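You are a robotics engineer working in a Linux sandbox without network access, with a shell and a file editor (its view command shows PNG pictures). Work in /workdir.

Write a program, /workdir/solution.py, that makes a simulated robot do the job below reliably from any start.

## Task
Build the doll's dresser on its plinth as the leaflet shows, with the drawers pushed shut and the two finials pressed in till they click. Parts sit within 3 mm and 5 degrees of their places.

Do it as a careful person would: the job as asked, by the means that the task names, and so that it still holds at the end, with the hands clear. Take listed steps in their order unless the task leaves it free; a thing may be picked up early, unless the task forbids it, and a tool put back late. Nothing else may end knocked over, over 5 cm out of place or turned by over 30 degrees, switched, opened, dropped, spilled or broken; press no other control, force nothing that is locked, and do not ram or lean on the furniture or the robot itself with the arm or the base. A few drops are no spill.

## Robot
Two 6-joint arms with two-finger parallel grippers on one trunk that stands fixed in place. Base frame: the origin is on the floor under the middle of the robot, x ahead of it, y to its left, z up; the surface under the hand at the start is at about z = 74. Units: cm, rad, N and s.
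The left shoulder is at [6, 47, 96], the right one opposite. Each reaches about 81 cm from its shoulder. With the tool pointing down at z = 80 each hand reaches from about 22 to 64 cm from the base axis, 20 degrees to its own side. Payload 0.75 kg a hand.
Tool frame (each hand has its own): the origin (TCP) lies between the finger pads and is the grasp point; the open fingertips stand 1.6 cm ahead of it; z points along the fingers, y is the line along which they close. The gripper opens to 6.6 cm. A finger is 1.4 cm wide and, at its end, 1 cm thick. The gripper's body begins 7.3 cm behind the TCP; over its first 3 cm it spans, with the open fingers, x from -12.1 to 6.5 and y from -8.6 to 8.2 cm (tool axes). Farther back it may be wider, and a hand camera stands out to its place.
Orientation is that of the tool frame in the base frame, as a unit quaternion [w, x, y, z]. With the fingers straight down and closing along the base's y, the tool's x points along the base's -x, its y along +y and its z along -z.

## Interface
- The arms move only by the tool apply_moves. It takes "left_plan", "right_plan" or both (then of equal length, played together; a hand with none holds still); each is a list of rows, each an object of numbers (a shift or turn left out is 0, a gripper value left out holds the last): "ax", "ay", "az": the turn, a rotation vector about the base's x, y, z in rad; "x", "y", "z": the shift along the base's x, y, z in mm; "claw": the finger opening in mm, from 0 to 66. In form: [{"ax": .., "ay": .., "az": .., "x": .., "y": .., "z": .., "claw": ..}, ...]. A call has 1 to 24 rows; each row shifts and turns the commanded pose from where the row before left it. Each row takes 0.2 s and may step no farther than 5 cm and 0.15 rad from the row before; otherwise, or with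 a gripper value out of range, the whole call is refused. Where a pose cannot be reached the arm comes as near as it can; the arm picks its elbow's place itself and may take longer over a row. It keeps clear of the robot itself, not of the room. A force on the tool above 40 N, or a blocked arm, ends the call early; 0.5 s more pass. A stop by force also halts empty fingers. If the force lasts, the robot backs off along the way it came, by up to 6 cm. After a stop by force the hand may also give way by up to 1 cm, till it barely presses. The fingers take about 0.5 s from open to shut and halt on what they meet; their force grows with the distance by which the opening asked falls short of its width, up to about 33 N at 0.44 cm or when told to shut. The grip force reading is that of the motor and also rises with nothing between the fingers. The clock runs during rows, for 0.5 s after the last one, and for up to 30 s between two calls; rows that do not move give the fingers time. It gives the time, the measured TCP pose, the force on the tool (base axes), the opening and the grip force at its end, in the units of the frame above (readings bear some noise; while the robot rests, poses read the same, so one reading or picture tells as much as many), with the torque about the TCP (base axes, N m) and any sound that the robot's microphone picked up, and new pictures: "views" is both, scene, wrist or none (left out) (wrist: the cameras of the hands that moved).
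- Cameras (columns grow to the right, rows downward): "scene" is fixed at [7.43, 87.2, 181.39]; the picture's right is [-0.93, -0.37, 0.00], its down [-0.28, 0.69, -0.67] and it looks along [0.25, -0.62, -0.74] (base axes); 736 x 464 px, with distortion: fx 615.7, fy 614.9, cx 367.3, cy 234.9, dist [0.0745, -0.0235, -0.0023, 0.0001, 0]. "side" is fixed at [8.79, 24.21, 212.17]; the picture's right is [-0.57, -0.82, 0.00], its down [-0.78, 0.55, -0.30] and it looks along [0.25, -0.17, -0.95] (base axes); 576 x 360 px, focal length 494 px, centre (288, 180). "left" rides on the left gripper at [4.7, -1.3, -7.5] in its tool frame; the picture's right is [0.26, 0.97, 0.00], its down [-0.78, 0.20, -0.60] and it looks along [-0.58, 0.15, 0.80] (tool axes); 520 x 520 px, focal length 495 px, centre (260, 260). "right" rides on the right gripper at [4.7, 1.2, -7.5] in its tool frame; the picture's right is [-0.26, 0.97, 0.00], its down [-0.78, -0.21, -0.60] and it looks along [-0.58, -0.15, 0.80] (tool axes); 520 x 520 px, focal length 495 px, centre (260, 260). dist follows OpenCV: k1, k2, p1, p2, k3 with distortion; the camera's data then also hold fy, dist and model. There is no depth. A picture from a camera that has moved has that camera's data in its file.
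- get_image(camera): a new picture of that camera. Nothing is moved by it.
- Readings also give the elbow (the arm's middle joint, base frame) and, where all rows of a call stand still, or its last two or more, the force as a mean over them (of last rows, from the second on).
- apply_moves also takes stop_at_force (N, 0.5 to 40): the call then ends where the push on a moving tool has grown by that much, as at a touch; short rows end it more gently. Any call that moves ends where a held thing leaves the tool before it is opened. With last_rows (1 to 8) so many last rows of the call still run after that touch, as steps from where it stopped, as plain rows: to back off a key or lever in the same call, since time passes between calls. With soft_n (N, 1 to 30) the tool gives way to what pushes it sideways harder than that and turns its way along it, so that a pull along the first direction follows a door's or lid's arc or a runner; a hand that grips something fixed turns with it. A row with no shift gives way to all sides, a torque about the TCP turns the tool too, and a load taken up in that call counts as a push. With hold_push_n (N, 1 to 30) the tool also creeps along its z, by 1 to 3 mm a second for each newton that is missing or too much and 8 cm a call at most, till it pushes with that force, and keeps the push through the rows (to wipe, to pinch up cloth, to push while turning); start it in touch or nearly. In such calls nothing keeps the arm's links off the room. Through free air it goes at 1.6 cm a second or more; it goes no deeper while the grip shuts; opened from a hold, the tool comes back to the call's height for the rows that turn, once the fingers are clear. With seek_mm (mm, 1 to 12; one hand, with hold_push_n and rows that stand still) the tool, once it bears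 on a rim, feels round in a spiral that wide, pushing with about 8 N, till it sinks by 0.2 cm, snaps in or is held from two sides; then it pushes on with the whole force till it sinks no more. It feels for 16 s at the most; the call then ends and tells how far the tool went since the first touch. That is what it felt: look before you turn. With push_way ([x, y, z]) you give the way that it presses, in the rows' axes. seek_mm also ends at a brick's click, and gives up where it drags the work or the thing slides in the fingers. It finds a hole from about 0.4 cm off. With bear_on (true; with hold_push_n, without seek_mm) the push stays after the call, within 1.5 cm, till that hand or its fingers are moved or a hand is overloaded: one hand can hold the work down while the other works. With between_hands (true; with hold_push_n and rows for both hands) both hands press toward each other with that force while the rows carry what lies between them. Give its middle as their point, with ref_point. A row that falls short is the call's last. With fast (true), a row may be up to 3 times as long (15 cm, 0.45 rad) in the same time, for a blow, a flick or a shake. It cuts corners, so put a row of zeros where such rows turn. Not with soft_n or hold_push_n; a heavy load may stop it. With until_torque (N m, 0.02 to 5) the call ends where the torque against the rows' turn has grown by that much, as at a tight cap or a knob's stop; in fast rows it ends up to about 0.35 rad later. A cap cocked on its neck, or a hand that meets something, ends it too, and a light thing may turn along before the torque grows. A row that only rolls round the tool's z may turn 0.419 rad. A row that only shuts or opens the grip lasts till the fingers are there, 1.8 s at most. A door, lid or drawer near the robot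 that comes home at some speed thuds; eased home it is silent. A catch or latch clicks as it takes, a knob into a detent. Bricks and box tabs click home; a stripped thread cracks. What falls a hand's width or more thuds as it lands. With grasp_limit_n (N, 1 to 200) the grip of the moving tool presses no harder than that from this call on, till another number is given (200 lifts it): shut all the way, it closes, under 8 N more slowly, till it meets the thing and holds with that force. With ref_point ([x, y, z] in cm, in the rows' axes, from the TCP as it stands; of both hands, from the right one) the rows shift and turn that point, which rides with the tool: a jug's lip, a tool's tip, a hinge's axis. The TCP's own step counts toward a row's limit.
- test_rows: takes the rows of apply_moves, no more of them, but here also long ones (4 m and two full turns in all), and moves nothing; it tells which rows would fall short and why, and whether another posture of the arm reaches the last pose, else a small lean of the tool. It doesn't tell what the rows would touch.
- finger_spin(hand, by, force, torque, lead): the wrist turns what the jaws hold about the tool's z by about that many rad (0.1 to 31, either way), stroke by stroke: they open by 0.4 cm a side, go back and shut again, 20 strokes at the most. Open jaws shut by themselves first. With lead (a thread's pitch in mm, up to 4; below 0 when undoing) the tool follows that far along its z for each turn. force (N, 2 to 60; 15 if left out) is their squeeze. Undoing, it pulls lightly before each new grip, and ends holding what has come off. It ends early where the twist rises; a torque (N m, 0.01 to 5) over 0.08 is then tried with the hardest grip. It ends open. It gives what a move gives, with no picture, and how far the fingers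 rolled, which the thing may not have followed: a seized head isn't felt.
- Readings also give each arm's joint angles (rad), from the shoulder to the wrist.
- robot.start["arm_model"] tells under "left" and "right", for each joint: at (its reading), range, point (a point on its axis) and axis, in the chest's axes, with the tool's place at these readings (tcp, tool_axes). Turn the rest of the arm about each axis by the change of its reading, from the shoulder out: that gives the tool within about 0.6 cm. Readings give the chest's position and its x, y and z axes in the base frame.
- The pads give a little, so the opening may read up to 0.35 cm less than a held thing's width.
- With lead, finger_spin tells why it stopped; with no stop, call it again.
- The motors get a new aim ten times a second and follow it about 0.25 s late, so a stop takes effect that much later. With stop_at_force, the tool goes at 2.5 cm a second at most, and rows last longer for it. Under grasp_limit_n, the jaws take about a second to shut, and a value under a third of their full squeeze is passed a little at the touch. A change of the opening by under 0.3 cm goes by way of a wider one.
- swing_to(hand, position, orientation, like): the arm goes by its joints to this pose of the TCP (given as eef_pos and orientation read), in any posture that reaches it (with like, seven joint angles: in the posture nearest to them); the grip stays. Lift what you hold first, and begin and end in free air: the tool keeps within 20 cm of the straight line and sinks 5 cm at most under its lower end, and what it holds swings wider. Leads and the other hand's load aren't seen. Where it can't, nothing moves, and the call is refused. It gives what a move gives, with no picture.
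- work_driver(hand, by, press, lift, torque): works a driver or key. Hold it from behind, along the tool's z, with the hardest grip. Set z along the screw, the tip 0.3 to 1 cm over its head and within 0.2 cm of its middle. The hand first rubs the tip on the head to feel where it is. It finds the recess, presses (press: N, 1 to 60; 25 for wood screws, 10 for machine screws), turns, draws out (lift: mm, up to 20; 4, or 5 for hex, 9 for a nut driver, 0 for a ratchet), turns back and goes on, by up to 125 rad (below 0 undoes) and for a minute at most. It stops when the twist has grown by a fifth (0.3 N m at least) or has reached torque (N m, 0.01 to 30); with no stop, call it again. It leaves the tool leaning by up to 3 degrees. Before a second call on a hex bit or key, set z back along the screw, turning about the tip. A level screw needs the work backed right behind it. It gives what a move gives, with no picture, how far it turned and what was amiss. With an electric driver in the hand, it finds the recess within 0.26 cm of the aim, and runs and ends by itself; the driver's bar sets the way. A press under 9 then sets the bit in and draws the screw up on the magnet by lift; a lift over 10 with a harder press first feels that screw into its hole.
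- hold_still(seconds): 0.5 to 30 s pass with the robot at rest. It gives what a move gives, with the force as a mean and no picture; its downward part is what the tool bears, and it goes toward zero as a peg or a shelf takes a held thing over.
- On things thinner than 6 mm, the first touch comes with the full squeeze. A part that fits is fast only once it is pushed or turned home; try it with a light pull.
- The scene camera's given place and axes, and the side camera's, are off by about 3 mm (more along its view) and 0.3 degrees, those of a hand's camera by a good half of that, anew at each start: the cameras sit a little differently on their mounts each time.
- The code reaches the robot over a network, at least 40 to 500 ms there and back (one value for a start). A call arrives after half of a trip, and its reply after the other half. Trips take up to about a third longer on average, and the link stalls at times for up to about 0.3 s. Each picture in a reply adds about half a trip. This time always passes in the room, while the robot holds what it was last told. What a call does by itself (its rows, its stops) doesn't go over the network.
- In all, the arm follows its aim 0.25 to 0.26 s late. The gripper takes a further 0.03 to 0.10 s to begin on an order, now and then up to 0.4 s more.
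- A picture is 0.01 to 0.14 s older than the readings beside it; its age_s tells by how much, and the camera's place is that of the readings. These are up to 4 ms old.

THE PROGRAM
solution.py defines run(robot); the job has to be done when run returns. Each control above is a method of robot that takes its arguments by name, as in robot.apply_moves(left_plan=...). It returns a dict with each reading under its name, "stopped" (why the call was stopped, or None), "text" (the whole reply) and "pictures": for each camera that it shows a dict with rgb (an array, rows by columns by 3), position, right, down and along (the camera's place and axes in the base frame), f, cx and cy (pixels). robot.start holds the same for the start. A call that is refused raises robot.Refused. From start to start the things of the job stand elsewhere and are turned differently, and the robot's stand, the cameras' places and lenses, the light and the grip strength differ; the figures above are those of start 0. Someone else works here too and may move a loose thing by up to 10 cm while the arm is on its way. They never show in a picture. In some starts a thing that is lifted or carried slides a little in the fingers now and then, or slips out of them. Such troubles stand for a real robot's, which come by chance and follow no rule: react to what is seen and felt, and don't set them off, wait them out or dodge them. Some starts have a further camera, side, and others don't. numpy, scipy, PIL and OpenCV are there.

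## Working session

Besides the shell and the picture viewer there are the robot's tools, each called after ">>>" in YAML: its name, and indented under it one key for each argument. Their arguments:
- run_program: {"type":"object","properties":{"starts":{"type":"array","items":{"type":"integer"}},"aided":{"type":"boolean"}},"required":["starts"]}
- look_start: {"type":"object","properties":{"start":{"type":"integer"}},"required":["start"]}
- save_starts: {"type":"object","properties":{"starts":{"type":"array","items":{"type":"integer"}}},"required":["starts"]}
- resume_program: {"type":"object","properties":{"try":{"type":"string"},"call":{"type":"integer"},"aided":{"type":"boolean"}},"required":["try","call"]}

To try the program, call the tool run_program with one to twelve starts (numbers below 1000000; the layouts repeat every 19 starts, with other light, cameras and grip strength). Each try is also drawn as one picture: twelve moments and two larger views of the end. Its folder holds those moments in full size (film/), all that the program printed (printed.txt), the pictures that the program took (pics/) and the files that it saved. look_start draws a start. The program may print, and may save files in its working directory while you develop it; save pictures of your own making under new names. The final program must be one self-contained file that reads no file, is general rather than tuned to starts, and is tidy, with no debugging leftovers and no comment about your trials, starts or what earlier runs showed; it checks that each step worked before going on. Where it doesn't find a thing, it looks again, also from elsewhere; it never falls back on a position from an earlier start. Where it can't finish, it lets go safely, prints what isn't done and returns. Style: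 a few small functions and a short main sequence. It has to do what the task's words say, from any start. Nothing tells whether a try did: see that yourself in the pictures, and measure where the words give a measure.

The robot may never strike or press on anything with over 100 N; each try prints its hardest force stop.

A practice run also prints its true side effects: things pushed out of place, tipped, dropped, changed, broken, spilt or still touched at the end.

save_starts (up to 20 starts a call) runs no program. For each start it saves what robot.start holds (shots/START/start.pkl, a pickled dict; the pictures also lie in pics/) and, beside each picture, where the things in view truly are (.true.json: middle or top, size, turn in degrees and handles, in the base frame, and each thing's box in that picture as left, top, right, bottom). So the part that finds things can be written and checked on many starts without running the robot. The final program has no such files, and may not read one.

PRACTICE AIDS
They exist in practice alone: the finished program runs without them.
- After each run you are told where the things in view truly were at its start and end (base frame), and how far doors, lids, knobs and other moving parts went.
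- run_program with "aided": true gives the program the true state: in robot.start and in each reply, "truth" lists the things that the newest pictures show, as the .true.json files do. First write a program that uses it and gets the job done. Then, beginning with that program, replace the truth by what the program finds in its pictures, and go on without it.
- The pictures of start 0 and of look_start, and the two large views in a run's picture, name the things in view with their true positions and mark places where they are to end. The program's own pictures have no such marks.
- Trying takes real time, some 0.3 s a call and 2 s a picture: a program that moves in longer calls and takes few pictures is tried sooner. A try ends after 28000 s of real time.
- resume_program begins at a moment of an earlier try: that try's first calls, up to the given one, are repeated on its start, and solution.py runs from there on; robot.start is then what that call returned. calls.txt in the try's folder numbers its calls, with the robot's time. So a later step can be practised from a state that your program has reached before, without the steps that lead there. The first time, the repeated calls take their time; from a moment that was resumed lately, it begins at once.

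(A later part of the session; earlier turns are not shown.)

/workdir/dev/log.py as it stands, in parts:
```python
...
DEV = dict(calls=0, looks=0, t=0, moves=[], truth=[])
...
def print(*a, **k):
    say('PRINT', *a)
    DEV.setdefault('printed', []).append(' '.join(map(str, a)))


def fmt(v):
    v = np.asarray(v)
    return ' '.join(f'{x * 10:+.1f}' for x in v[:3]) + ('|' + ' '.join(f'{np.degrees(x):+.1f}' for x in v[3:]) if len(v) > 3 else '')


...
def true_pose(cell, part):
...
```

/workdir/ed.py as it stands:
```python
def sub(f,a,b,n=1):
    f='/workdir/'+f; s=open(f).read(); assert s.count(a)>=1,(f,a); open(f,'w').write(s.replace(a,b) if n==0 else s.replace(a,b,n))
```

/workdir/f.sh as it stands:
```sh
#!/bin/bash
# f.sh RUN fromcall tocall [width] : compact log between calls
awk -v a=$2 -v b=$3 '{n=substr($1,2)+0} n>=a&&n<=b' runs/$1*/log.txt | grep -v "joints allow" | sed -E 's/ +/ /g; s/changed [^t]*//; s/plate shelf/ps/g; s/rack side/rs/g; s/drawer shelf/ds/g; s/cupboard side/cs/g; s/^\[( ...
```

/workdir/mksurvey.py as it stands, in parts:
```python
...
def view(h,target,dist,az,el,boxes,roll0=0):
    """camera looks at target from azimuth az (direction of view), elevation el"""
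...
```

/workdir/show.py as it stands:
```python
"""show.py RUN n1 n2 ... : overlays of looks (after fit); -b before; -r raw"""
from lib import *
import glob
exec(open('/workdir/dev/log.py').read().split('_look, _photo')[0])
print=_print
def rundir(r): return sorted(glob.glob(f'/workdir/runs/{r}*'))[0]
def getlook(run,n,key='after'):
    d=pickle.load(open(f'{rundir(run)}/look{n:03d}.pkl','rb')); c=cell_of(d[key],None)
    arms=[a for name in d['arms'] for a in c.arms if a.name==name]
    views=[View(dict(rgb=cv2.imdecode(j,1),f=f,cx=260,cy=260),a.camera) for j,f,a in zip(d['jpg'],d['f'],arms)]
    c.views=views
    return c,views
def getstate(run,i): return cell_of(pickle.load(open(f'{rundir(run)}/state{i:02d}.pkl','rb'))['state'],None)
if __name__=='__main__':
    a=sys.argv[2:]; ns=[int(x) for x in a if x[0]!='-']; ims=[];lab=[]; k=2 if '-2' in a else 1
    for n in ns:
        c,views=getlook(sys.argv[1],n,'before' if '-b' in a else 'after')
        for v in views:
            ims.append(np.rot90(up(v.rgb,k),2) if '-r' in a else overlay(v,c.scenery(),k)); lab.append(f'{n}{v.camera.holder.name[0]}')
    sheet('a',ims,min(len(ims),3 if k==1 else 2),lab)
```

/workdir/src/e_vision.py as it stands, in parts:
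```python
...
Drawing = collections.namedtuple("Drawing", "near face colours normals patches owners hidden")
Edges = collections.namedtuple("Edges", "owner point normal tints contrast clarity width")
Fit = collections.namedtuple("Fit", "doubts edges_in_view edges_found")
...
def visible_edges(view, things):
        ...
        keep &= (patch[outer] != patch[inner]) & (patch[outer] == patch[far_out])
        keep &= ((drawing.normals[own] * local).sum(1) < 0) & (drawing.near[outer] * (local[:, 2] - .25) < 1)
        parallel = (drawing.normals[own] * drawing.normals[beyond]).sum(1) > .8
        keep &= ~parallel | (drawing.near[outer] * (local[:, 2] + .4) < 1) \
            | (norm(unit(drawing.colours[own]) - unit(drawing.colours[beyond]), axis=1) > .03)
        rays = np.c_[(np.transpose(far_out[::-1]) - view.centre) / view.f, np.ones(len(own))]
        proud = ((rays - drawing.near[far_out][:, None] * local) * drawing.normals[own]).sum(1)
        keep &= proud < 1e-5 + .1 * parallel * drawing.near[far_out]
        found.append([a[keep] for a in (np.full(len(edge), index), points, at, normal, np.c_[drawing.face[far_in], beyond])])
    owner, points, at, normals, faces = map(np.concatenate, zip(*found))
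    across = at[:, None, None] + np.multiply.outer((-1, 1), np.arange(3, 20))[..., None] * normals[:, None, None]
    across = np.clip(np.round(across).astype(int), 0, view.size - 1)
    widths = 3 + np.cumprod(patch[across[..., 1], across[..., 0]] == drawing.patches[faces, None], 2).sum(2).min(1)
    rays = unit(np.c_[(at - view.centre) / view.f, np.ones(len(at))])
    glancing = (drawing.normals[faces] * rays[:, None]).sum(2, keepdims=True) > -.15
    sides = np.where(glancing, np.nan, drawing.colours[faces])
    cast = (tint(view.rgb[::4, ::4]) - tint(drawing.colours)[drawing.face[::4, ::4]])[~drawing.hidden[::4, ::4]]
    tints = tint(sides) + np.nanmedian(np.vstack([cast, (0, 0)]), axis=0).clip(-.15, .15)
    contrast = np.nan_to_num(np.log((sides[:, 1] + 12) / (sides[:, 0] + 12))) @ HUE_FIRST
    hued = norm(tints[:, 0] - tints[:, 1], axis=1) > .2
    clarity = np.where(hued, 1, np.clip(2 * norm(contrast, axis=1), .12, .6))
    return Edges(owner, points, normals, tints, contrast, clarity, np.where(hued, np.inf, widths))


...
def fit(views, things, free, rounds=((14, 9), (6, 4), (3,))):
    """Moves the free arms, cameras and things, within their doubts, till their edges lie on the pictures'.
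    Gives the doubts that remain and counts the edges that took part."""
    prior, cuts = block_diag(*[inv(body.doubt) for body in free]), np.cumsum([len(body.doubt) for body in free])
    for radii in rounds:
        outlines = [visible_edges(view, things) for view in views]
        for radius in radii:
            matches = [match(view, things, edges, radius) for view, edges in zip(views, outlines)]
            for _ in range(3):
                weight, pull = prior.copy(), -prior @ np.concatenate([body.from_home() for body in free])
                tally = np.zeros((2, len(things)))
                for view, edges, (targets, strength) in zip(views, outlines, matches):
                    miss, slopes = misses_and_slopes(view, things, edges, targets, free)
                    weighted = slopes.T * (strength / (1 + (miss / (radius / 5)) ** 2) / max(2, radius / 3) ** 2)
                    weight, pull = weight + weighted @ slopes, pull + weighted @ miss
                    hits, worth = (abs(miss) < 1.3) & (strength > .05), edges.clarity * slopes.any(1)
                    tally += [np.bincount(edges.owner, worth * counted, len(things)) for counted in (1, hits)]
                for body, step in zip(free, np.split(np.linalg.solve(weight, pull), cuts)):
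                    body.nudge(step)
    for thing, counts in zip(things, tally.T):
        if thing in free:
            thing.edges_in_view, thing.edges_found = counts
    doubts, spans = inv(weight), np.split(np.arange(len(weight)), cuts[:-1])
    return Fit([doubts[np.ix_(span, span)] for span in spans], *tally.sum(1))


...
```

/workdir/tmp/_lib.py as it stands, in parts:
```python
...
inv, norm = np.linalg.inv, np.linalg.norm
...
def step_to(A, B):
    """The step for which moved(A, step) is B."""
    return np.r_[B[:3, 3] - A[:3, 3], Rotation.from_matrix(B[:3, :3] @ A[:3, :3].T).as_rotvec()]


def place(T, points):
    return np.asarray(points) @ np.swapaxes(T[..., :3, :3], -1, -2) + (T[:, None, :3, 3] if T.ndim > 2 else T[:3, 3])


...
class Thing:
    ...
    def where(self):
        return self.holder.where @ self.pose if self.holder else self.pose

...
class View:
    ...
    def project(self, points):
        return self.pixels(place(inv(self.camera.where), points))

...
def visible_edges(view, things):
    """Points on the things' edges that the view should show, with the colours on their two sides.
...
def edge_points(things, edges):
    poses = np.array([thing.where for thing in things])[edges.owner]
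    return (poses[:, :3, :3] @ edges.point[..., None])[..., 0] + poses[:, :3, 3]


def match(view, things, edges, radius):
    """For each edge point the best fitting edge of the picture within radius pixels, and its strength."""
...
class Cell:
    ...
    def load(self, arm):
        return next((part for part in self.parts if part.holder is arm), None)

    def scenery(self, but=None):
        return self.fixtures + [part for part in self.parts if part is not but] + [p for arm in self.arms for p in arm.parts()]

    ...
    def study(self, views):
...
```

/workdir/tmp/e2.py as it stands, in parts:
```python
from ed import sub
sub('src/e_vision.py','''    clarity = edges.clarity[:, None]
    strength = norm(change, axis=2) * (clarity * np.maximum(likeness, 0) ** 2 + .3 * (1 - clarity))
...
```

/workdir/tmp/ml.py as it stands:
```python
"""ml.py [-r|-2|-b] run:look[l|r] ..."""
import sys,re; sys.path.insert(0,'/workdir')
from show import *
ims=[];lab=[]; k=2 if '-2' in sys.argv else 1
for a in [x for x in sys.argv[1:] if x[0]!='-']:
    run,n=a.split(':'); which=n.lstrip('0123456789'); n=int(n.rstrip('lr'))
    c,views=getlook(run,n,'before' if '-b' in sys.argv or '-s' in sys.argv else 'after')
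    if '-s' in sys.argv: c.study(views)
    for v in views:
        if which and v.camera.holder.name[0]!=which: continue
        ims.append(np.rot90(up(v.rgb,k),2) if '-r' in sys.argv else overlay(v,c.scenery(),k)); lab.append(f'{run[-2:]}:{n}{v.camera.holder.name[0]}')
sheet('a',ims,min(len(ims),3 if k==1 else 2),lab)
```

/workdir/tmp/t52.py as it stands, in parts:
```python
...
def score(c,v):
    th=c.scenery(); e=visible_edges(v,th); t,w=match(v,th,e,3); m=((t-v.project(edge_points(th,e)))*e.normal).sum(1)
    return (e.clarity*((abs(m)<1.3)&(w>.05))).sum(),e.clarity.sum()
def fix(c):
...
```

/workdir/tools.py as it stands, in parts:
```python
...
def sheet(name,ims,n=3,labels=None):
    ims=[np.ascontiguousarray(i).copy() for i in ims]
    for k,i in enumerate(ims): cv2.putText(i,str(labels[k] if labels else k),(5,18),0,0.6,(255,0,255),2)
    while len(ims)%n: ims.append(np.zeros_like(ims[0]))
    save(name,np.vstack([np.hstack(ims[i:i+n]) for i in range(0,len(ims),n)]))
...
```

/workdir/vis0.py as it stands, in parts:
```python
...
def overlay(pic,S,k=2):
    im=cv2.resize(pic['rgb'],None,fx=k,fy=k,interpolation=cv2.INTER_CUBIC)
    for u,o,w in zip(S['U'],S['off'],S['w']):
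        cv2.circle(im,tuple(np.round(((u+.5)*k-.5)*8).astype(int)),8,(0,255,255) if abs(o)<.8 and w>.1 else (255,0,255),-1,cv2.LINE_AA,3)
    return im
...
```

```bash
cd /workdir && cat > tmp/t77.py <<'EOF'
import pickle,numpy as np
np.set_printoptions(linewidth=200,suppress=True,precision=2)
R=pickle.load(open('tmp/t76.pkl','rb'))
def classes(F):
    m,w,cl,unk,same,n0,n1,g0,g1,con,hid=F.T
    c=np.full(len(F),'',object)
    c[:]='other'
    c[cl==1]='hued'
    c[(cl==1)&(np.maximum(g0,g1)>-.35)]='hued glancing.35'
    for lo,hi in ((0,.13),(.13,.3),(.3,.59),(.59,.61)):
        k=(cl>lo)&(cl<=hi)
        c[k&(same>0)]=f'crease {hi}'; c[k&(same==0)]=f'overlap {hi}'
    c[((n0>0)|(n1>0))&(same>0)]='glancing crease'
    c[((n0>0)|(n1>0))&(same==0)]='glancing overlap'
    c[unk>0]='unknown bg'
    c[hid>0]='robot bg'
    return c,(m<1.3)&(w>.05)
S={}
for r in R:
    for j,F in enumerate(r[6:8]):
        if F is None: continue
        c,h=classes(F)
        for k in set(c):
            if (c==k).sum()>=8: S.setdefault(k,([],[]))[j].append((h[c==k].mean(),(c==k).sum()))
for k,(g,b) in sorted(S.items()):
    g,b=np.array(g),np.array(b)
    print(f'{k:18s} n {len(g):4d} pts {g[:,1].mean():4.0f} good mean {g[:,0].mean():.2f} pct',np.percentile(g[:,0],[2,10,50]),f'bad mean {b[:,0].mean():.2f} pct',np.percentile(b[:,0],[50,90,98]))
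EOF
python3 tmp/t77.py
```

```text
crease 0.13        n  421 pts   38 good mean 0.50 pct [0.   0.   0.52] bad mean 0.10 pct [0.   0.31 0.78]
crease 0.3         n  289 pts   24 good mean 0.52 pct [0.   0.03 0.56] bad mean 0.13 pct [0.   0.45 0.75]
crease 0.59        n  315 pts   30 good mean 0.65 pct [0.   0.17 0.69] bad mean 0.10 pct [0.04 0.33 0.57]
crease 0.61        n  766 pts   82 good mean 0.87 pct [0.12 0.6  0.99] bad mean 0.12 pct [0.06 0.31 0.67]
glancing crease    n  488 pts   72 good mean 0.84 pct [0.24 0.51 0.93] bad mean 0.25 pct [0.13 0.79 1.  ]
glancing overlap   n  282 pts   28 good mean 0.84 pct [0.06 0.46 0.96] bad mean 0.27 pct [0.13 0.93 1.  ]
hued               n 1156 pts   83 good mean 0.89 pct [0.4  0.71 0.95] bad mean 0.11 pct [0.05 0.3  0.64]
hued glancing.35   n  742 pts   41 good mean 0.84 pct [0.25 0.54 0.91] bad mean 0.11 pct [0.05 0.31 0.63]
overlap 0.13       n  255 pts   24 good mean 0.84 pct [0.13 0.51 0.94] bad mean 0.16 pct [0.1  0.41 0.8 ]
overlap 0.3        n   69 pts   35 good mean 0.85 pct [0.3  0.51 0.94] bad mean 0.14 pct [0.07 0.38 0.63]
overlap 0.59       n   43 pts   22 good mean 0.75 pct [0.16 0.27 0.91] bad mean 0.19 pct [0.1  0.43 1.  ]
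overlap 0.61       n  272 pts   22 good mean 0.77 pct [0.07 0.45 0.82] bad mean 0.18 pct [0.12 0.43 0.77]
robot bg           n  182 pts   14 good mean 0.75 pct [0.18 0.4  0.83] bad mean 0.24 pct [0.16 0.64 0.82]
unknown bg         n  312 pts   40 good mean 0.91 pct [0.43 0.75 0.97] bad mean 0.16 pct [0.1  0.37 0.7 ]
```

```bash
cd /workdir && cat >> tmp/t77.py <<'EOF'
def ev(name,wf):
    G=[];B=[]
    for r in R:
        for j,F in enumerate(r[6:8]):
            if F is None: continue
            c,h=classes(F); w=wf(F,c); (G,B)[j].append(((w*h).sum(),w.sum(),r[5],r[3]))
    G,B=np.array(G),np.array(B); g=G[G[:,1]>1.5*G[:,2]]; b=B[B[:,1]>1.5*B[:,2]]
    print(name,len(g),len(b),'good low',np.percentile(g[:,0]/g[:,1],[0,.3,1,3,10]),'bad high',np.percentile(b[:,0]/b[:,1],[50,90,97,99,100]))
    return G,B
ev('old',lambda F,c:F[:,2])
def w2(F,c,unk=.8,ov=.6,gl=.3,cr=1):
    m,w,cl,un,same,n0,n1,g0,g1,con,hid=F.T
    return np.where(cl==1,1,np.where(un>0,unk,np.where(same>0,cl*cr,np.maximum(cl,ov))))
ev('w2',w2)
ev('w3',lambda F,c:w2(F,c,.8,.5,cr=.7))
G,B=ev('w4',lambda F,c:w2(F,c,.7,.7,cr=.8))
k=0
for r in R:
    c,h=classes(r[6]); w=w2(r[6],c,.7,.7,cr=.8)
    if w.sum()>r[5] and (w*h).sum()<.56*w.sum(): print(r[:5],round((w*h).sum()),round(w.sum()),{k:(int((c==k).sum()),int(h[c==k].sum())) for k in set(c) if (c==k).sum()>15})
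EOF
python3 tmp/t77.py | tail -n +15
```

```text
old 1093 1005 good low [0.13 0.25 0.44 0.6  0.73] bad high [0.09 0.28 0.45 0.61 0.99]
w2 1120 1022 good low [0.15 0.35 0.5  0.64 0.75] bad high [0.09 0.29 0.45 0.61 0.99]
w3 1106 1007 good low [0.17 0.35 0.5  0.65 0.75] bad high [0.09 0.3  0.45 0.61 0.99]
w4 1119 1015 good low [0.17 0.36 0.5  0.64 0.75] bad high [0.09 0.3  0.45 0.6  0.99]
('38', 9, 'cupboard side', True, np.float64(2.4617067250182343)) 76 144 {'crease 0.13': (59, 22), 'crease 0.61': (30, 15), 'crease 0.59': (32, 0), 'hued glancing.35': (40, 25), 'glancing crease': (153, 81), 'overlap 0.61': (31, 24), 'crease 0.3': (27, 14)}
('38', 31, 'cupboard side', False, np.float64(0.7211102550927979)) 13 27 {'crease 0.13': (42, 26), 'overlap 0.61': (27, 10)}
('38', 109, 'plate shelf', True, np.float64(6.726812023536856)) 81 235 {'hued': (94, 7), 'glancing overlap': (28, 28), 'unknown bg': (16, 16), 'hued glancing.35': (27, 15), 'overlap 0.13': (16, 8), 'crease 0.61': (122, 30), 'glancing crease': (39, 39)}
('39', 85, 'plate shelf', False, np.float64(1.63707055437449)) 110 222 {'hued': (86, 11), 'unknown bg': (25, 8), 'overlap 0.13': (38, 25), 'hued glancing.35': (24, 14), 'crease 0.61': (93, 91), 'glancing crease': (128, 120)}
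('40', 26, 'cupboard side', False, np.float64(0.894427190999916)) 22 50 {'crease 0.13': (58, 17), 'overlap 0.13': (16, 7), 'glancing crease': (24, 14), 'overlap 0.61': (24, 7)}
('40', 98, 'plate shelf', True, np.float64(6.689544080129826)) 58 150 {'hued': (52, 7), 'glancing overlap': (25, 23), 'overlap 0.13': (43, 1), 'crease 0.61': (59, 52), 'glancing crease': (44, 44)}
('40', 108, 'plate shelf', False, np.float64(0.7071067811865476)) 29 64 {'hued': (25, 5), 'crease 0.61': (66, 38)}
('40', 126, 'plate shelf', False, np.float64(0.9539392014169457)) 47 91 {'overlap 0.13': (19, 17), 'hued glancing.35': (23, 3), 'crease 0.61': (90, 52)}
('42', 20, 'cupboard side', False, np.float64(1.972308292331602)) 13 79 {'glancing overlap': (22, 2), 'crease 0.13': (34, 6), 'crease 0.61': (50, 0), 'crease 0.59': (22, 2), 'glancing crease': (32, 14)}
('42', 64, 'blue drawer', False, np.float64(0.714142842854285)) 7 20 {'crease 0.3': (18, 12)}
('42', 80, 'plate shelf', True, np.float64(13.078990786754153)) 69 177 {'hued': (71, 23), 'glancing overlap': (29, 29), 'crease 0.61': (85, 12), 'glancing crease': (45, 44)}
('42', 82, 'plate shelf', True, np.float64(11.754998936622666)) 52 208 {'hued': (101, 7), 'glancing overlap': (28, 28), 'crease 0.61': (103, 8), 'glancing crease': (44, 44), 'robot bg': (16, 6)}
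('42', 84, 'plate shelf', True, np.float64(12.241731903615598)) 63 206 {'hued': (104, 13), 'glancing overlap': (28, 28), 'crease 0.61': (101, 16), 'glancing crease': (30, 30)}
('43', 55, 'red drawer', False, np.float64(0.6000000000000001)) 25 49 {'hued': (35, 19), 'crease 0.3': (19, 1)}
('44', 31, 'cupboard side', False, np.float64(0.36055512754639896)) 30 76 {'crease 0.13': (58, 40), 'crease 0.61': (36, 4), 'crease 0.59': (16, 2), 'overlap 0.61': (31, 15)}
('45', 86, 'plate shelf', False, np.float64(0.9899494936611666)) 120 229 {'hued': (109, 27), 'unknown bg': (26, 7), 'overlap 0.13': (25, 18), 'crease 0.61': (105, 103), 'glancing crease': (125, 118)}
('47', 60, 'drawer shelf', False, np.float64(0.58309518948453)) 38 70 {'hued': (42, 23), 'crease 0.61': (38, 18)}
('53', 72, 'drawer shelf', False, np.float64(0.6164414002968976)) 33 68 {'hued': (24, 13), 'crease 0.61': (56, 34)}
('55', 23, 'red drawer', False, np.float64(0.6403124237432849)) 26 46 {'hued glancing.35': (23, 3), 'crease 0.61': (29, 29)}
('55', 25, 'cupboard side', False, np.float64(0.5)) 11 23 {}
('55', 89, 'plate shelf', True, np.float64(12.900775170508167)) 75 143 {'hued': (47, 36), 'glancing overlap': (32, 29), 'unknown bg': (33, 16), 'crease 0.61': (60, 0), 'glancing crease': (51, 48)}
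('56', 90, 'red drawer', False, np.float64(0.9110433579144299)) 15 32 {'crease 0.61': (16, 0)}
('56', 114, 'drawer shelf', False, np.float64(2.222611077089287)) 13 27 {'hued': (23, 11)}
```

```bash
cd /workdir && python3 tmp/ml.py -s 019_start39:85 019_start45:86 019_start38:109 019_start40:98 019_start40:108 && python3 -c "
from PIL import Image; print(Image.open('tmp/a.png').size)"
```

```text
(1560, 2080)
```

View /workdir/tmp/a.png

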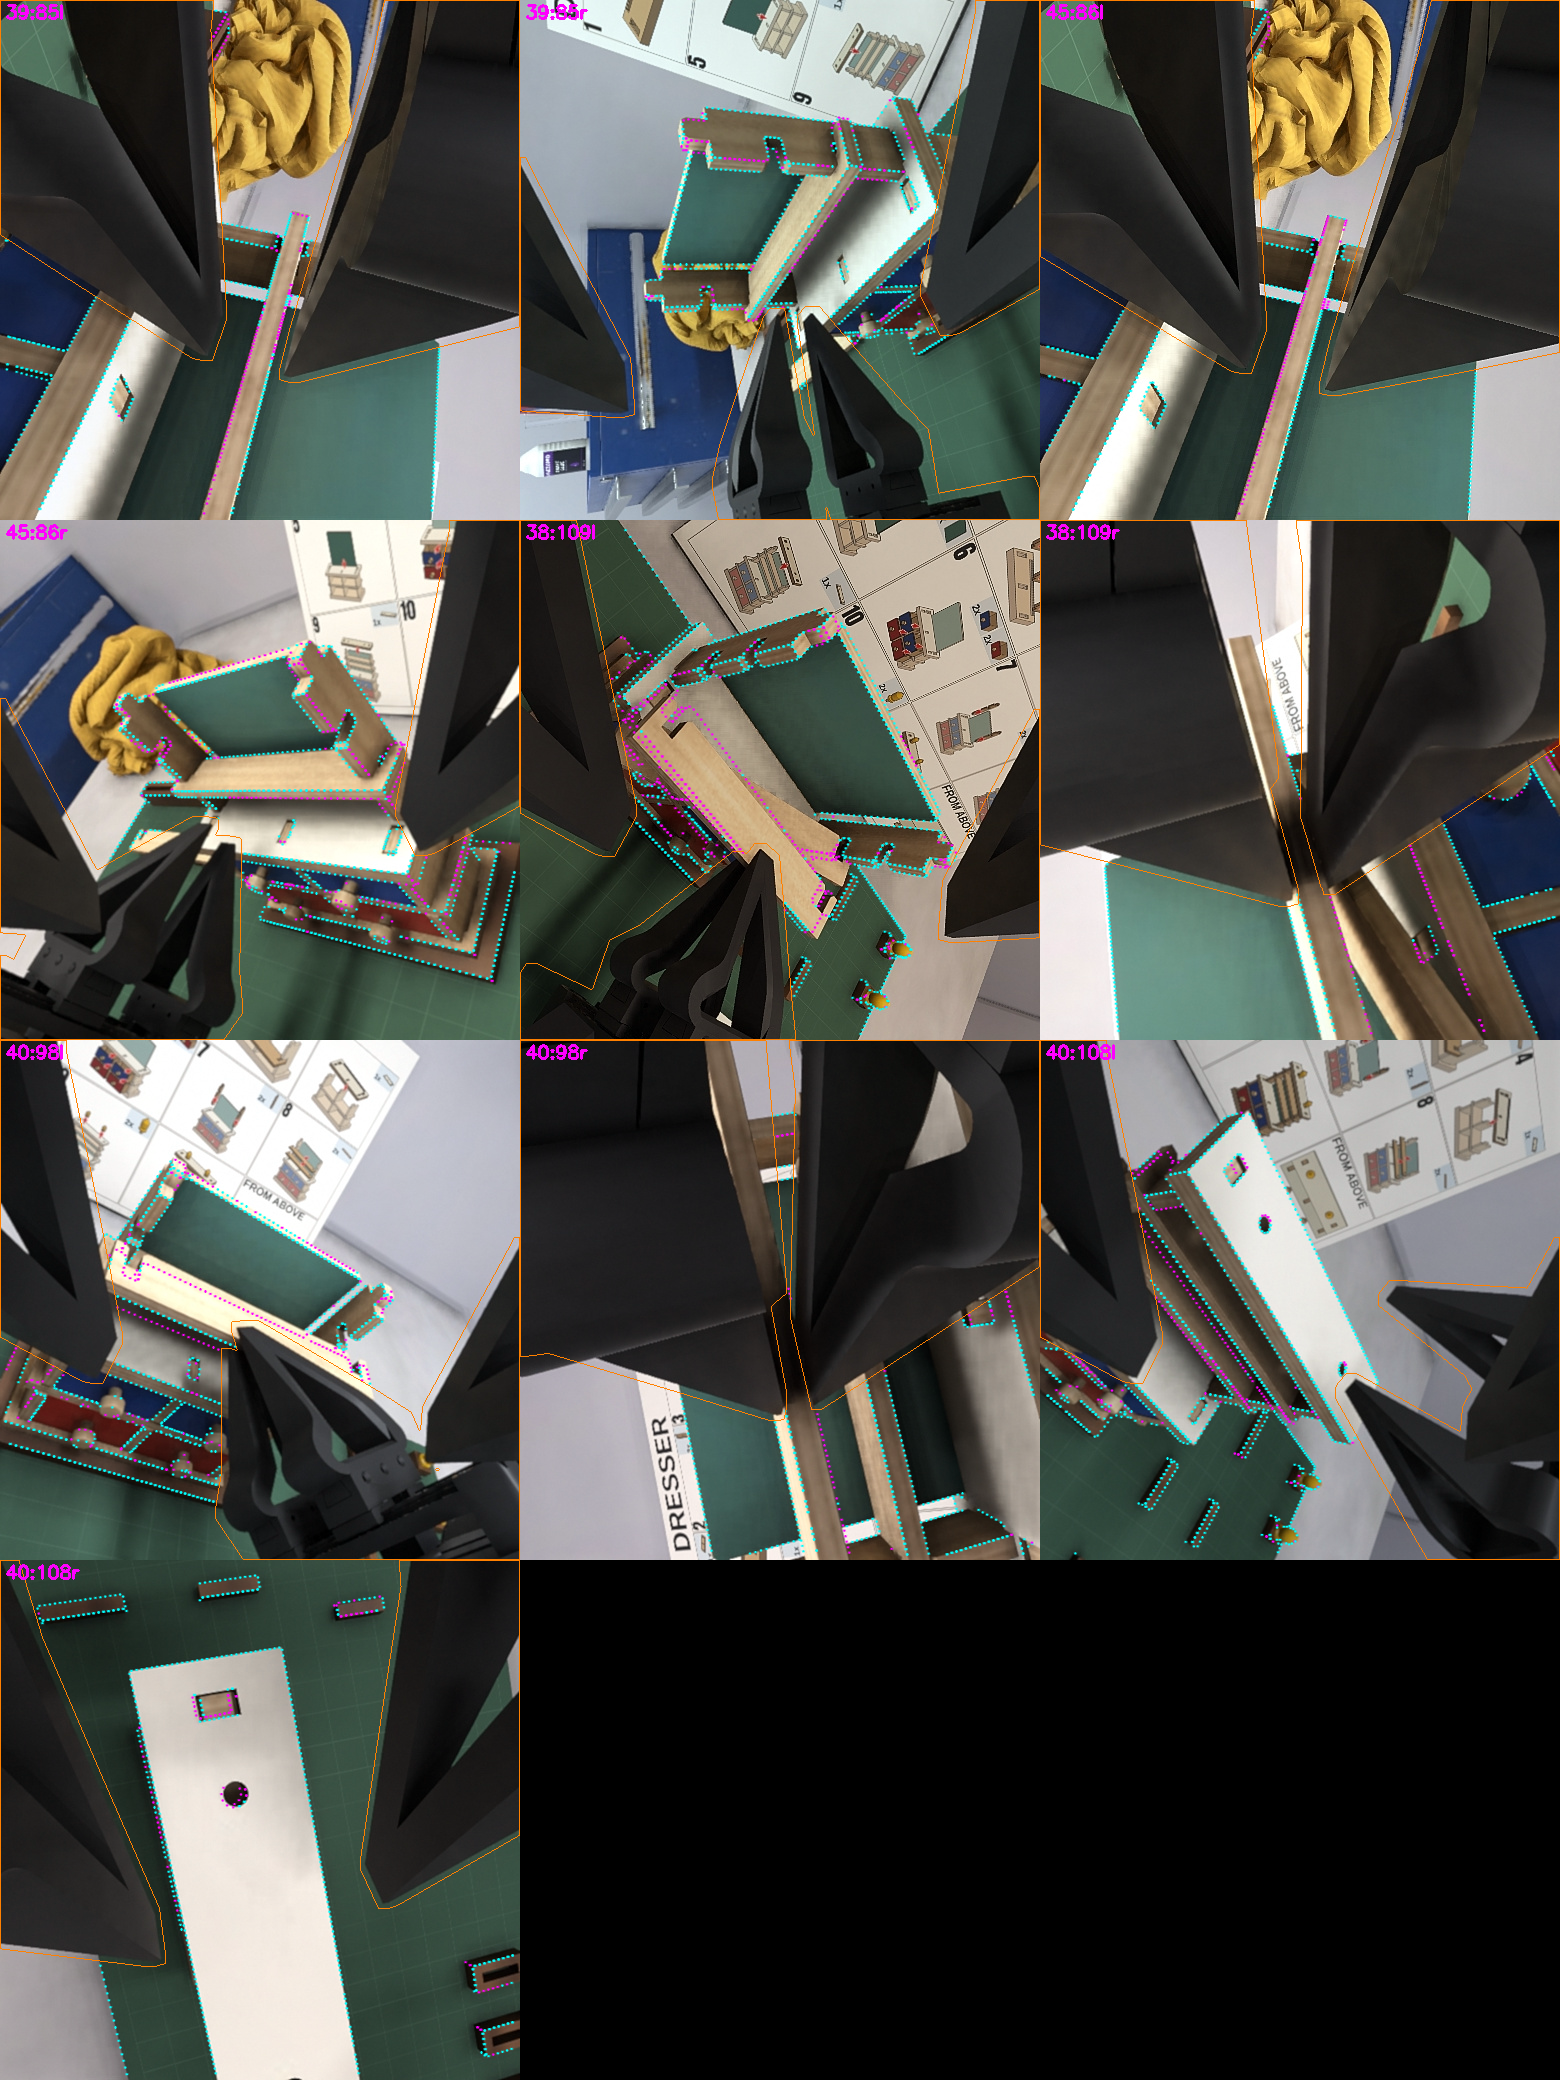

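```bash
cd /workdir && cat > tmp/t78.py <<'EOF'
import sys; sys.path.insert(0,'/workdir')
from show import *
ims=[]
for a in sys.argv[1:]:
    run,n=a.split(':'); c,views=getlook(run,int(n),'before'); c.study(views); th=c.scenery()
    for v in views[:1]:
        e=visible_edges(v,th); t,w=match(v,th,e,6); P=edge_points(th,e); at=v.project(P); m=((t-at)*e.normal).sum(1); dep=place(inv(v.camera.where),P)[:,2]
        for i,p in enumerate(th):
            if p.name=='plate shelf':
                k=e.owner==i
                key=[(round(a[0],1),round(a[2],2)) for a in e.point[k]]
                for kk in sorted(set(key)):
                    s=np.array([x==kk for x in key])
                    if s.sum()>8: print(a,v.camera.holder.name,np.array(kk),s.sum(),'miss px',np.median(m[k][s]).round(2),'cm',np.median(m[k][s]*dep[k][s]/v.f).round(3),'depth',dep[k][s].mean().round(1))
        o=overlay(v,th,3); ims.append(o[900:1400,500:1000])
sheet('a',ims,len(ims),sys.argv[1:])
EOF
python3 tmp/t78.py 019_start39:85 019_start45:86
```

```text
019_start39:85 left [-1.2  -0.28] 83 miss px 1.31 cm 0.034 depth 12.9
019_start39:85 left [-1.2   0.28] 124 miss px -0.03 cm -0.001 depth 12.4
019_start45:86 left [-1.2  -0.28] 85 miss px 1.79 cm 0.049 depth 12.8
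019_start45:86 left [-1.2   0.28] 134 miss px -0.02 cm -0.0 depth 12.4
```

View /workdir/tmp/a.png

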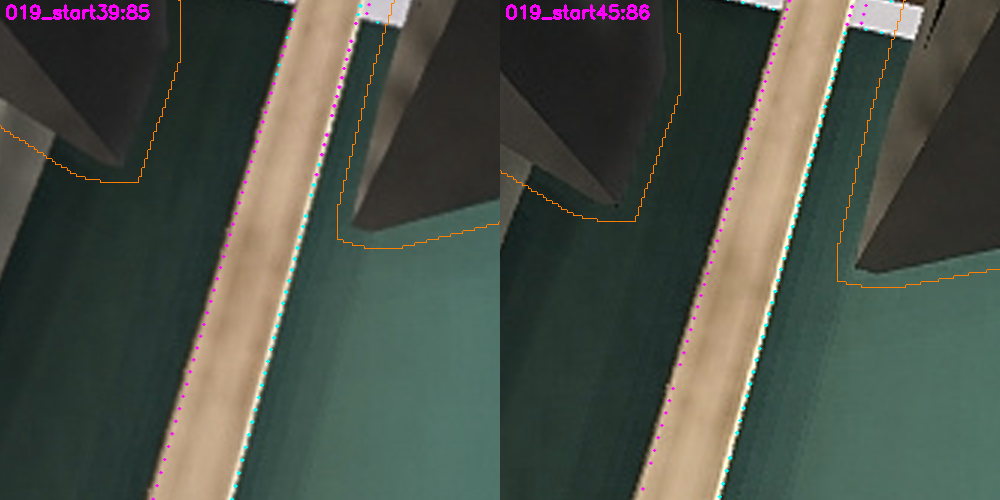

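```bash
cd /workdir && cat > tmp/e3.py <<'EOF'
from ed import sub
sub('src/e_vision.py','"owner point normal tints contrast clarity width")','"owner point normal tints contrast clarity width worth slack")')
sub('src/e_vision.py','''        found.append([a[keep] for a in (np.full(len(edge), index), points, at, normal, np.c_[drawing.face[far_in], beyond])])
    owner, points, at, normals, faces = map(np.concatenate, zip(*found))
''','''        faces = np.c_[drawing.face[far_in], beyond]
        found.append([a[keep] for a in (np.full(len(edge), index), points, at, normal, faces, local[:, 2])])
    owner, points, at, normals, faces, depths = map(np.concatenate, zip(*found))
''')
sub('src/e_vision.py','''    return Edges(owner, points, normals, tints, contrast, clarity, np.where(hued, np.inf, widths))
''','''    worth = np.where(hued, 1, np.where(drawing.owners[faces[:, 1]] == owner, .8 * clarity, .7))
    slack = 1.1 + .02 * view.f / depths
    return Edges(owner, points, normals, tints, contrast, clarity, np.where(hued, np.inf, widths), worth, slack)
''')
sub('src/e_vision.py','''hits, worth = (abs(miss) < 1.3) & (strength > .05), edges.clarity * slopes.any(1)''','''hits, worth = (abs(miss) < edges.slack) & (strength > .05), edges.worth * slopes.any(1)''')
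EOF
PYTHONPATH=. python3 tmp/e3.py && sed -i 's/return (e.clarity\*((abs(m)<1.3)&(w>.05))).sum(),e.clarity.sum()/return (e.worth*((abs(m)<e.slack)\&(w>.05))).sum(),e.worth.sum()/' tmp/t52.py && sed -i 's/if p.name==.finial. and not p.holder.*/pass/' tmp/t52.py && cat > tmp/t79.py <<'EOF'
"""re-study given looks; print the working part's counts and error against truth"""
import sys; sys.path.insert(0,'/workdir')
from show import *
for a in sys.argv[1:]:
    run,n=a.split(':'); n=int(n); c0,_=getlook(run,n); c,views=getlook(run,n,'before'); T=[x.where for x in c.arms]; t=time.time(); c.study(views)
    DEV['truth']=pickle.load(open(f'{rundir(run)}/look{n:03d}.pkl','rb'))['truth']
    print(a,f'{time.time()-t:.1f}s',*[f'{x.name[0]} {fmt(step_to(A,x.where))}' for x,A in zip(c.arms,T)])
    for p,p0 in zip(c.parts,c0.parts):
        if p.holder or p.missed or (p.edges_in_view>30 and not p.clearly_seen): print('    ',p.name,f'{p0.edges_found:.0f}/{p0.edges_in_view:.0f} -> {p.edges_found:.0f}/{p.edges_in_view:.0f}','old',true_pose(c0,p0),'new',true_pose(c,p))
EOF
python3 tmp/t79.py 019_start42:78 019_start42:80 019_start55:88 019_start55:18 019_start55:21 019_start41:33 019_start53:118 019_start40:98 019_start38:109 019_start42:20 019_start44:31
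```

```text
019_start42:78 1.0s l +0.9 -0.2 +0.9|-0.1 -0.2 +0.1 r -0.2 +0.1 +0.6|+0.1 -0.1 +0.1
     plate shelf 13/63 -> 98/104 old  true-est +0.1 -0.1 -9.3 yaw 0 tilt 1 new  true-est +1.0 +0.5 -0.6 yaw 0 tilt 1
019_start42:80 3.2s l -0.0 -0.6 -0.2|+0.2 -0.0 +0.1 r -0.2 +0.4 +0.1|-0.1 -0.0 -0.0
     plate shelf 61/158 -> 76/167 old  true-est -7.7 +7.5 -7.6 yaw -1 tilt 3 new  true-est -6.6 +8.2 -8.0 yaw -1 tilt 3
     blue drawer 19/36 -> 18/36 old  true-est +0.4 -0.4 -0.6 yaw 1 tilt 0 new  true-est +0.4 -0.2 -0.6 yaw 1 tilt 0
019_start55:88 3.1s l +1.6 +1.7 +0.2|+0.1 -0.0 +0.4 r +0.0 +0.4 +0.0|+0.0 -0.1 +0.1
     worktop 164/228 -> 137/227 old  true-est +0.8 -0.5 +0.1 yaw 0 tilt 0 new  true-est +0.7 -1.0 -0.1 yaw 0 tilt 0
     plate shelf 22/110 -> 116/133 old  true-est +2.6 +3.0 -11.1 yaw 0 tilt 0 new  true-est +0.3 -0.3 -0.4 yaw 0 tilt 0
019_start55:18 0.3s l +0.0 +0.0 +0.0|+0.0 +0.0 +0.0 r +0.3 -0.4 -1.4|-0.3 +0.2 -0.0
     drawer shelf 64/176 -> 175/218 old  true-est +0.7 +0.1 -0.7 yaw 25 tilt 32 new  true-est +0.6 +0.1 -0.5 yaw 25 tilt 32
019_start55:21 0.3s l +0.0 +0.0 +0.0|+0.0 +0.0 +0.0 r +0.4 +0.1 +0.4|+0.0 +0.0 -0.1
     drawer shelf 39/172 -> 170/217 old  true-est +1.3 -0.6 +0.1 yaw 24 tilt 19 new  true-est +1.1 -0.2 +0.1 yaw 24 tilt 19
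019_start41:33 0.3s l -0.5 +0.3 -2.0|+0.1 +0.4 +0.3 r +0.0 +0.0 +0.0|+0.0 +0.0 +0.0
019_start53:118 1.0s l -0.6 +1.4 -0.8|+0.3 -0.0 +0.0 r +0.6 -1.3 -0.2|-0.1 -0.2 -0.4
019_start40:98 3.2s l -2.3 -0.2 +0.5|-0.1 -0.2 -0.2 r -1.4 -0.1 -2.2|-0.5 +0.5 +0.2
     plate shelf 50/116 -> 138/160 old  true-est +5.9 -0.4 -1.4 yaw 0 tilt 0 new  true-est +0.8 -0.3 -1.3 yaw 0 tilt 0
019_start38:109 3.5s l -0.0 +0.9 +0.3|+0.0 +0.5 -0.1 r -0.3 +0.4 +0.4|+0.1 -0.2 +0.1
     worktop 118/216 -> 120/221 old  true-est +0.7 -0.6 -0.0 yaw 0 tilt 0 new  true-est +0.7 -0.6 -0.0 yaw 0 tilt 0
     plate shelf 64/224 -> 98/240 old  true-est -4.1 -5.1 +0.4 yaw 1 tilt 2 new  true-est -2.3 -5.4 +0.1 yaw 1 tilt 2
     blue drawer 9/28 -> 14/33 old  true-est +0.7 -1.0 -0.5 yaw 0 tilt 0 new  true-est +0.6 -0.3 -0.5 yaw 0 tilt 0
019_start42:20 3.4s l -0.4 -0.4 -0.1|-0.0 +0.0 -0.0 r -0.0 +0.1 -0.1|+0.0 +0.0 +0.0
     drawer shelf 146/156 -> 147/158 old  true-est +0.2 -0.5 +0.7 yaw 0 tilt 0 new  true-est +0.2 -0.6 +0.5 yaw 0 tilt 0
     cupboard side 10/64 -> 14/81 old  true-est +1.4 +0.7 +1.0 yaw 0 tilt 2 new  true-est +1.4 +0.7 +1.0 yaw 0 tilt 2
019_start44:31 0.8s l +0.1 -0.3 +0.2|-0.1 -0.0 +0.0 r -0.0 -0.0 +0.2|-0.0 -0.0 -0.0
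     drawer shelf 187/193 -> 193/199 old  true-est +0.5 -0.5 +0.3 yaw -1 tilt 1 new  true-est +0.5 -0.5 +0.1 yaw -1 tilt 1
     cupboard side 26/71 -> 39/77 old  true-est +0.2 -0.2 +0.0 yaw 0 tilt 0 new  true-est +0.2 -0.1 +0.0 yaw 0 tilt 0
```

```bash
cd /workdir && ./f.sh 019_start44 100 135 170; echo; ./f.sh 019_start44 235 291 170
```

```text
100 l move +0.7 +0.2 -6.6 miss +0.5 -0.9 +1.4|+0.1 -0.0 -0.1 o 5.39/32.5 
100 let_go 
102 l move +0.1 -0.1 +12.0 miss +0.9 +0.1 -0.1|+0.0 -0.0 +0.0 o 6.47/0.1 
103 l move +0.2 -0.1 +23.0 miss +0.6 -0.2 +0.4|+0.0 +0.1 +0.0 o 6.47/0.2 
103 take ds at [ -3.5 -18.2 1.1] left w4.5 at [0. 3.1 0.5] z[ 0. -0.59 -0.81] cam[ 0. 0.8 -0.6]
106 look20 l -0.3 -0.2 +0.2|+0.0 -0.2 -0.1 all 595/629
106 ds 222/225 at [ -3.55 -18.22 1.1 ] [-0.1 -0.3 0. ] T +0.5 +0.2 -0.0 yaw 0 tilt 0
107 l move +0.1 -11.1 -17.8 miss +1.3 -4.4 +13.4|-1.0 -1.3 -0.6 o 5.46/0.0 
108 l move -1.3 +4.4 -13.4 miss +1.8 -4.9 +13.7|-1.0 -0.9 -0.1 o 5.46/0.0 
109 l move -1.8 +4.9 -13.7 miss +2.1 -5.3 +13.2|-0.8 -1.2 -0.3 o 5.46/0.2 
110 l move -2.1 +5.3 -13.2 miss +1.9 -4.9 +13.7|-1.1 -1.0 -0.3 o 5.46/0.1 
111 l move -1.9 +4.9 -13.7 miss +2.4 -4.0 +13.2|-0.8 -1.3 -0.2 o 5.46/0.1 
112 MISHAP in take the left arm was held up
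112 PRINT Trying again: the left arm was held up.
112 recover 
115 l move -0.3 +7.4 +9.4 miss +0.3 +4.4 -7.7|+0.4 +0.7 +0.4 o 6.45/0.0 
116 l move -0.5 +14.0 +18.2 miss -1.1 +3.9 -13.5|+0.8 +1.2 +0.3 o 6.45/0.2 
116 take ds at [ -3.55 -18.22 1.1 ] left w4.5 at [0. 3.1 0.5] z[ 0. -0.59 -0.81] cam[ 0. 0.8 -0.6]
118 look21 l -0.0 -0.1 -0.2|+0.0 -0.1 +0.0 all 624/666
118 ds 262/269 at [ -3.55 -18.21 1.1 ] [-0.1 -0.2 -0. ] T +0.5 +0.1 -0.0 yaw 0 tilt 0
119 MISHAP in take the left arm was held up
119 PRINT Trying again: the left arm was held up.
119 recover 
122 take ds at [ -3.55 -18.21 1.1 ] left w4.5 at [0. 3.1 0.5] z[ 0. -0.59 -0.81] cam[ 0. 0.8 -0.6]
125 look22 l -0.5 +0.0 +0.1|+0.0 +0.0 -0.0 all 633/663
125 ds 254/257 at [ -3.56 -18.23 1.1 ] [-0.1 -0.2 0.1] T +0.6 +0.3 +0.0 yaw 0 tilt 0
126 MISHAP in take the left arm was held up
126 PRINT Trying again: the left arm was held up.
126 recover 
129 take ds at [ -3.56 -18.23 1.1 ] left w4.5 at [0. 3.1 0.5] z[ 0. -0.59 -0.81] cam[ 0. 0.8 -0.6]
132 look23 l +0.1 -0.1 +0.0|+0.0 -0.1 +0.1 all 630/668
132 ds 235/241 at [ -3.57 -18.24 1.1 ] [-0.1 -0.3 0.1] T +0.7 +0.4 +0.0 yaw 0 tilt 0
133 l move +3.1 -6.5 -15.4 miss +2.6 +2.1 +2.5|-0.0 -0.2 -0.0 o 5.47/0.1 
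134 l move -2.6 -2.1 -2.5 miss +1.8 -0.2 +2.6|-0.4 -0.5 +0.2 o 5.47/0.1 
135 l move -1.8 +0.2 -2.6 miss +1.5 +1.5 +2.2|+0.2 -0.3 +0.3 o 5.47/0.0 

236 l move +0.1 +8.9 +8.0 miss -0.8 +0.1 -1.3|-0.1 +0.2 +0.3 o 6.61/0.0 
237 l move +0.1 +17.2 +15.3 miss -0.5 +0.7 -2.3|-0.1 -0.1 +0.0 o 6.61/0.0 
237 seat 
239 look42 l -0.1 +0.2 +0.4|-0.0 -0.0 -0.0 r +0.1 -0.1 -0.2|-0.0 +0.0 -0.0 all 1427/1494
239 worktop 913/934 togo 0.03 off +0.2 -0.0 +0.3|+0.0 -0.6 +0.2 T -0.2 +0.0 -0.3 yaw 0 tilt 0
239 === STEP 5 back panel
239 take back panel at [ 6.79 25.51 8.5 ] left w0.5 at [ 0. -3.8 6.8] z[ 0.1 -0.8 -0.59] cam[-0.1 0.6 -0.8]
243 look43 l -0.5 +0.3 -0.0|+0.1 -0.0 -0.1 all 392/415
243 back panel 98/99 at [ 6.8 25.51 8.5 ] [ 0.1 -0.2 0.3] T +0.0 -0.1 +0.0 yaw 0 tilt 0
244 l move +3.7 -17.8 -11.5 miss -2.5 -0.6 -3.0|-0.2 +0.6 -0.2 o 1.48/0.2 
245 l move +2.5 +0.6 +3.0 miss -0.7 +0.1 -2.9|-0.2 +0.2 +0.3 o 1.49/0.5 
246 l move +0.7 -0.1 +2.9 miss -1.5 -0.8 -3.2|+0.0 +0.7 +0.1 o 1.49/0.3 
247 l move +1.5 +0.8 +3.2 miss -2.6 -0.4 -4.4|-0.2 +0.7 -0.4 o 1.48/0.0 
248 l move +2.6 +0.4 +4.4 miss +0.9 +0.0 +5.3|+0.1 -0.6 +0.1 o 1.48/0.1 
249 l move +0.7 -12.0 -14.1 miss +1.7 +3.8 +6.2|-0.8 -0.8 +0.5 o 1.49/0.3 
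249 MISHAP in take the fingers do not get round the back panel
249 PRINT Trying again: the fingers do not get round the back panel.
249 recover 
251 l move -1.5 +9.7 +6.9 miss +0.4 -0.3 +1.9|+0.0 -0.2 +0.1 o 2.53/0.0 
252 l move -2.9 +18.6 +13.2 miss +0.3 -0.6 +0.5|-0.1 -0.1 -0.0 o 2.53/0.1 
252 take back panel at [ 6.8 25.51 8.5 ] left w0.5 at [ 0. -3.8 6.8] z[ 0.1 -0.8 -0.59] cam[-0.1 0.6 -0.8]
254 look44 l -0.1 +0.1 +0.1|+0.1 +0.0 -0.0 all 404/437
254 back panel 94/94 at [ 6.77 25.51 8.5 ] [ 0.1 -0.3 0.2] T -0.7 -0.1 +0.0 yaw 0 tilt 0
255 l move +2.5 -15.5 -11.0 miss -1.3 +0.2 +1.0|-0.1 +0.2 -0.0 o 1.46/0.1 
256 l move +1.3 -0.2 -1.0 miss -0.2 +0.0 -0.8|+0.0 -0.2 -0.0 o 1.46/0.1 
257 l move +1.8 -12.0 -8.0 miss +1.9 +11.4 +5.6|-0.0 -0.5 +1.0 o 1.48/0.0 
257 MISHAP in take the fingers do not get round the back panel
257 PRINT Trying again: the fingers do not get round the back panel.
257 recover 
259 l move -1.6 +9.6 +7.0 miss +1.0 -0.4 +3.0|-0.1 -0.2 +0.0 o 2.46/0.0 
260 l move -3.1 +18.4 +13.5 miss -0.6 -0.4 -2.0|-0.1 +0.1 -0.1 o 2.46/0.0 
262 take back panel at [ 6.77 25.51 8.5 ] left w0.5 at [ 0. -3.8 6.8] z[ 0.1 -0.8 -0.59] cam[-0.1 0.6 -0.8]
265 look45 l -0.1 -0.0 -0.1|+0.0 +0.0 +0.0 all 398/420
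265 back panel 110/110 at [ 6.78 25.51 8.5 ] [ 0.1 -0.3 0.2] T +0.2 -0.1 +0.0 yaw 0 tilt 0
266 l move +2.1 -17.3 -13.8 miss -0.7 -0.3 -3.1|-0.0 +0.3 +0.2 o 1.47/0.2 
267 l move +0.7 +0.3 +3.1 miss -0.4 -2.0 +2.5|+0.0 +0.0 -0.2 o 1.47/0.1 
268 l move +0.4 +2.0 -2.5 miss -1.0 -1.1 -1.7|-0.2 +0.4 +0.0 o 1.47/0.1 
269 l move +2.6 -10.9 -7.1 miss +1.9 +10.7 +5.5|-0.1 -0.7 +0.8 o 1.47/0.1 
269 MISHAP in take the fingers do not get round the back panel
269 PRINT Trying again: the fingers do not get round the back panel.
269 recover 
271 l move -1.5 +9.6 +7.0 miss +0.6 -0.4 +3.3|-0.1 -0.2 -0.0 o 2.46/0.1 
272 l move -3.0 +18.5 +13.4 miss +0.0 -0.8 -1.8|-0.1 -0.1 -0.0 o 2.46/0.0 
274 take back panel at [ 6.78 25.51 8.5 ] left w0.5 at [ 0. -3.8 6.8] z[ 0.1 -0.8 -0.59] cam[-0.1 0.6 -0.8]
277 look46 l +0.1 +0.1 +0.1|-0.0 -0.0 -0.0 all 413/450
277 back panel 131/141 at [ 6.78 25.51 8.5 ] [ 0.1 -0.3 0.1] T -0.8 -0.1 +0.0 yaw 0 tilt 0
278 l move +1.9 -15.3 -16.3 miss -0.7 -0.1 +2.1|-0.0 -0.1 -0.2 o 1.49/0.0 
279 l move +0.7 +0.1 -2.1 miss +0.3 -0.8 -1.3|+0.2 -0.0 +0.1 o 1.49/0.1 
280 l move +1.3 -11.3 -7.5 miss -0.5 +0.6 -0.4|+0.0 +0.1 +0.1 o 1.49/0.0 
282 PRINT Trying again: the left arm was held up.
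282 stand_clear 
282 recover 
285 look47 l +1.2 -0.3 +0.8|-0.0 -0.3 -0.2 r +0.0 +0.0 +0.0|+0.0 +0.0 +0.0 all 329/401
285 back panel 3/3 at [ 6.04 25.63 10.04] [ 0.9 -3.1 1.8] T -1.4 -0.3 -0.4 yaw 1 tilt 3
285 REFOUND back panel 3/3 -> 26/31 by -33.4 -1.1 -73.3|+6.6 +62.0 -5.3 T +2.1 -37.7 -71.7 yaw 1 tilt 3
285 put_aside 
285 MISHAP in put_aside there is no room to lay the back panel down
285 recover 
288 look48 l +0.4 -0.1 -0.2|-0.0 +0.0 -0.1 r +0.0 +0.0 +0.0|+0.0 +0.0 +0.0 all 369/436
288 back panel 28/34 at [ 5.85 29.39 17.32] [63.4 10.2 -3.4] T +1.5 -37.9 -71.2 yaw 1 tilt 3
288 put_aside 
288 MISHAP in put_aside there is no room to lay the back panel down
288 recover 
291 look49 l +0.3 -0.1 +0.1|-0.0 -0.0 -0.0 r +0.0 +0.0 +0.0|+0.0 +0.0 +0.0 all 350/414
291 back panel 28/34 at [ 5.92 29.4 17.39] [63.5 10.4 -3.7] T +0.8 -38.0 -70.9 yaw 1 tilt 3
291 put_aside 
291 MISHAP in put_aside there is no room to lay the back panel down
291 PRINT Not done: back panel, red drawer, red drawer, blue drawer, blue drawer, rs, rs, ps, ps, cornice, finial, finial.
291 real 1218 cpu 125
```

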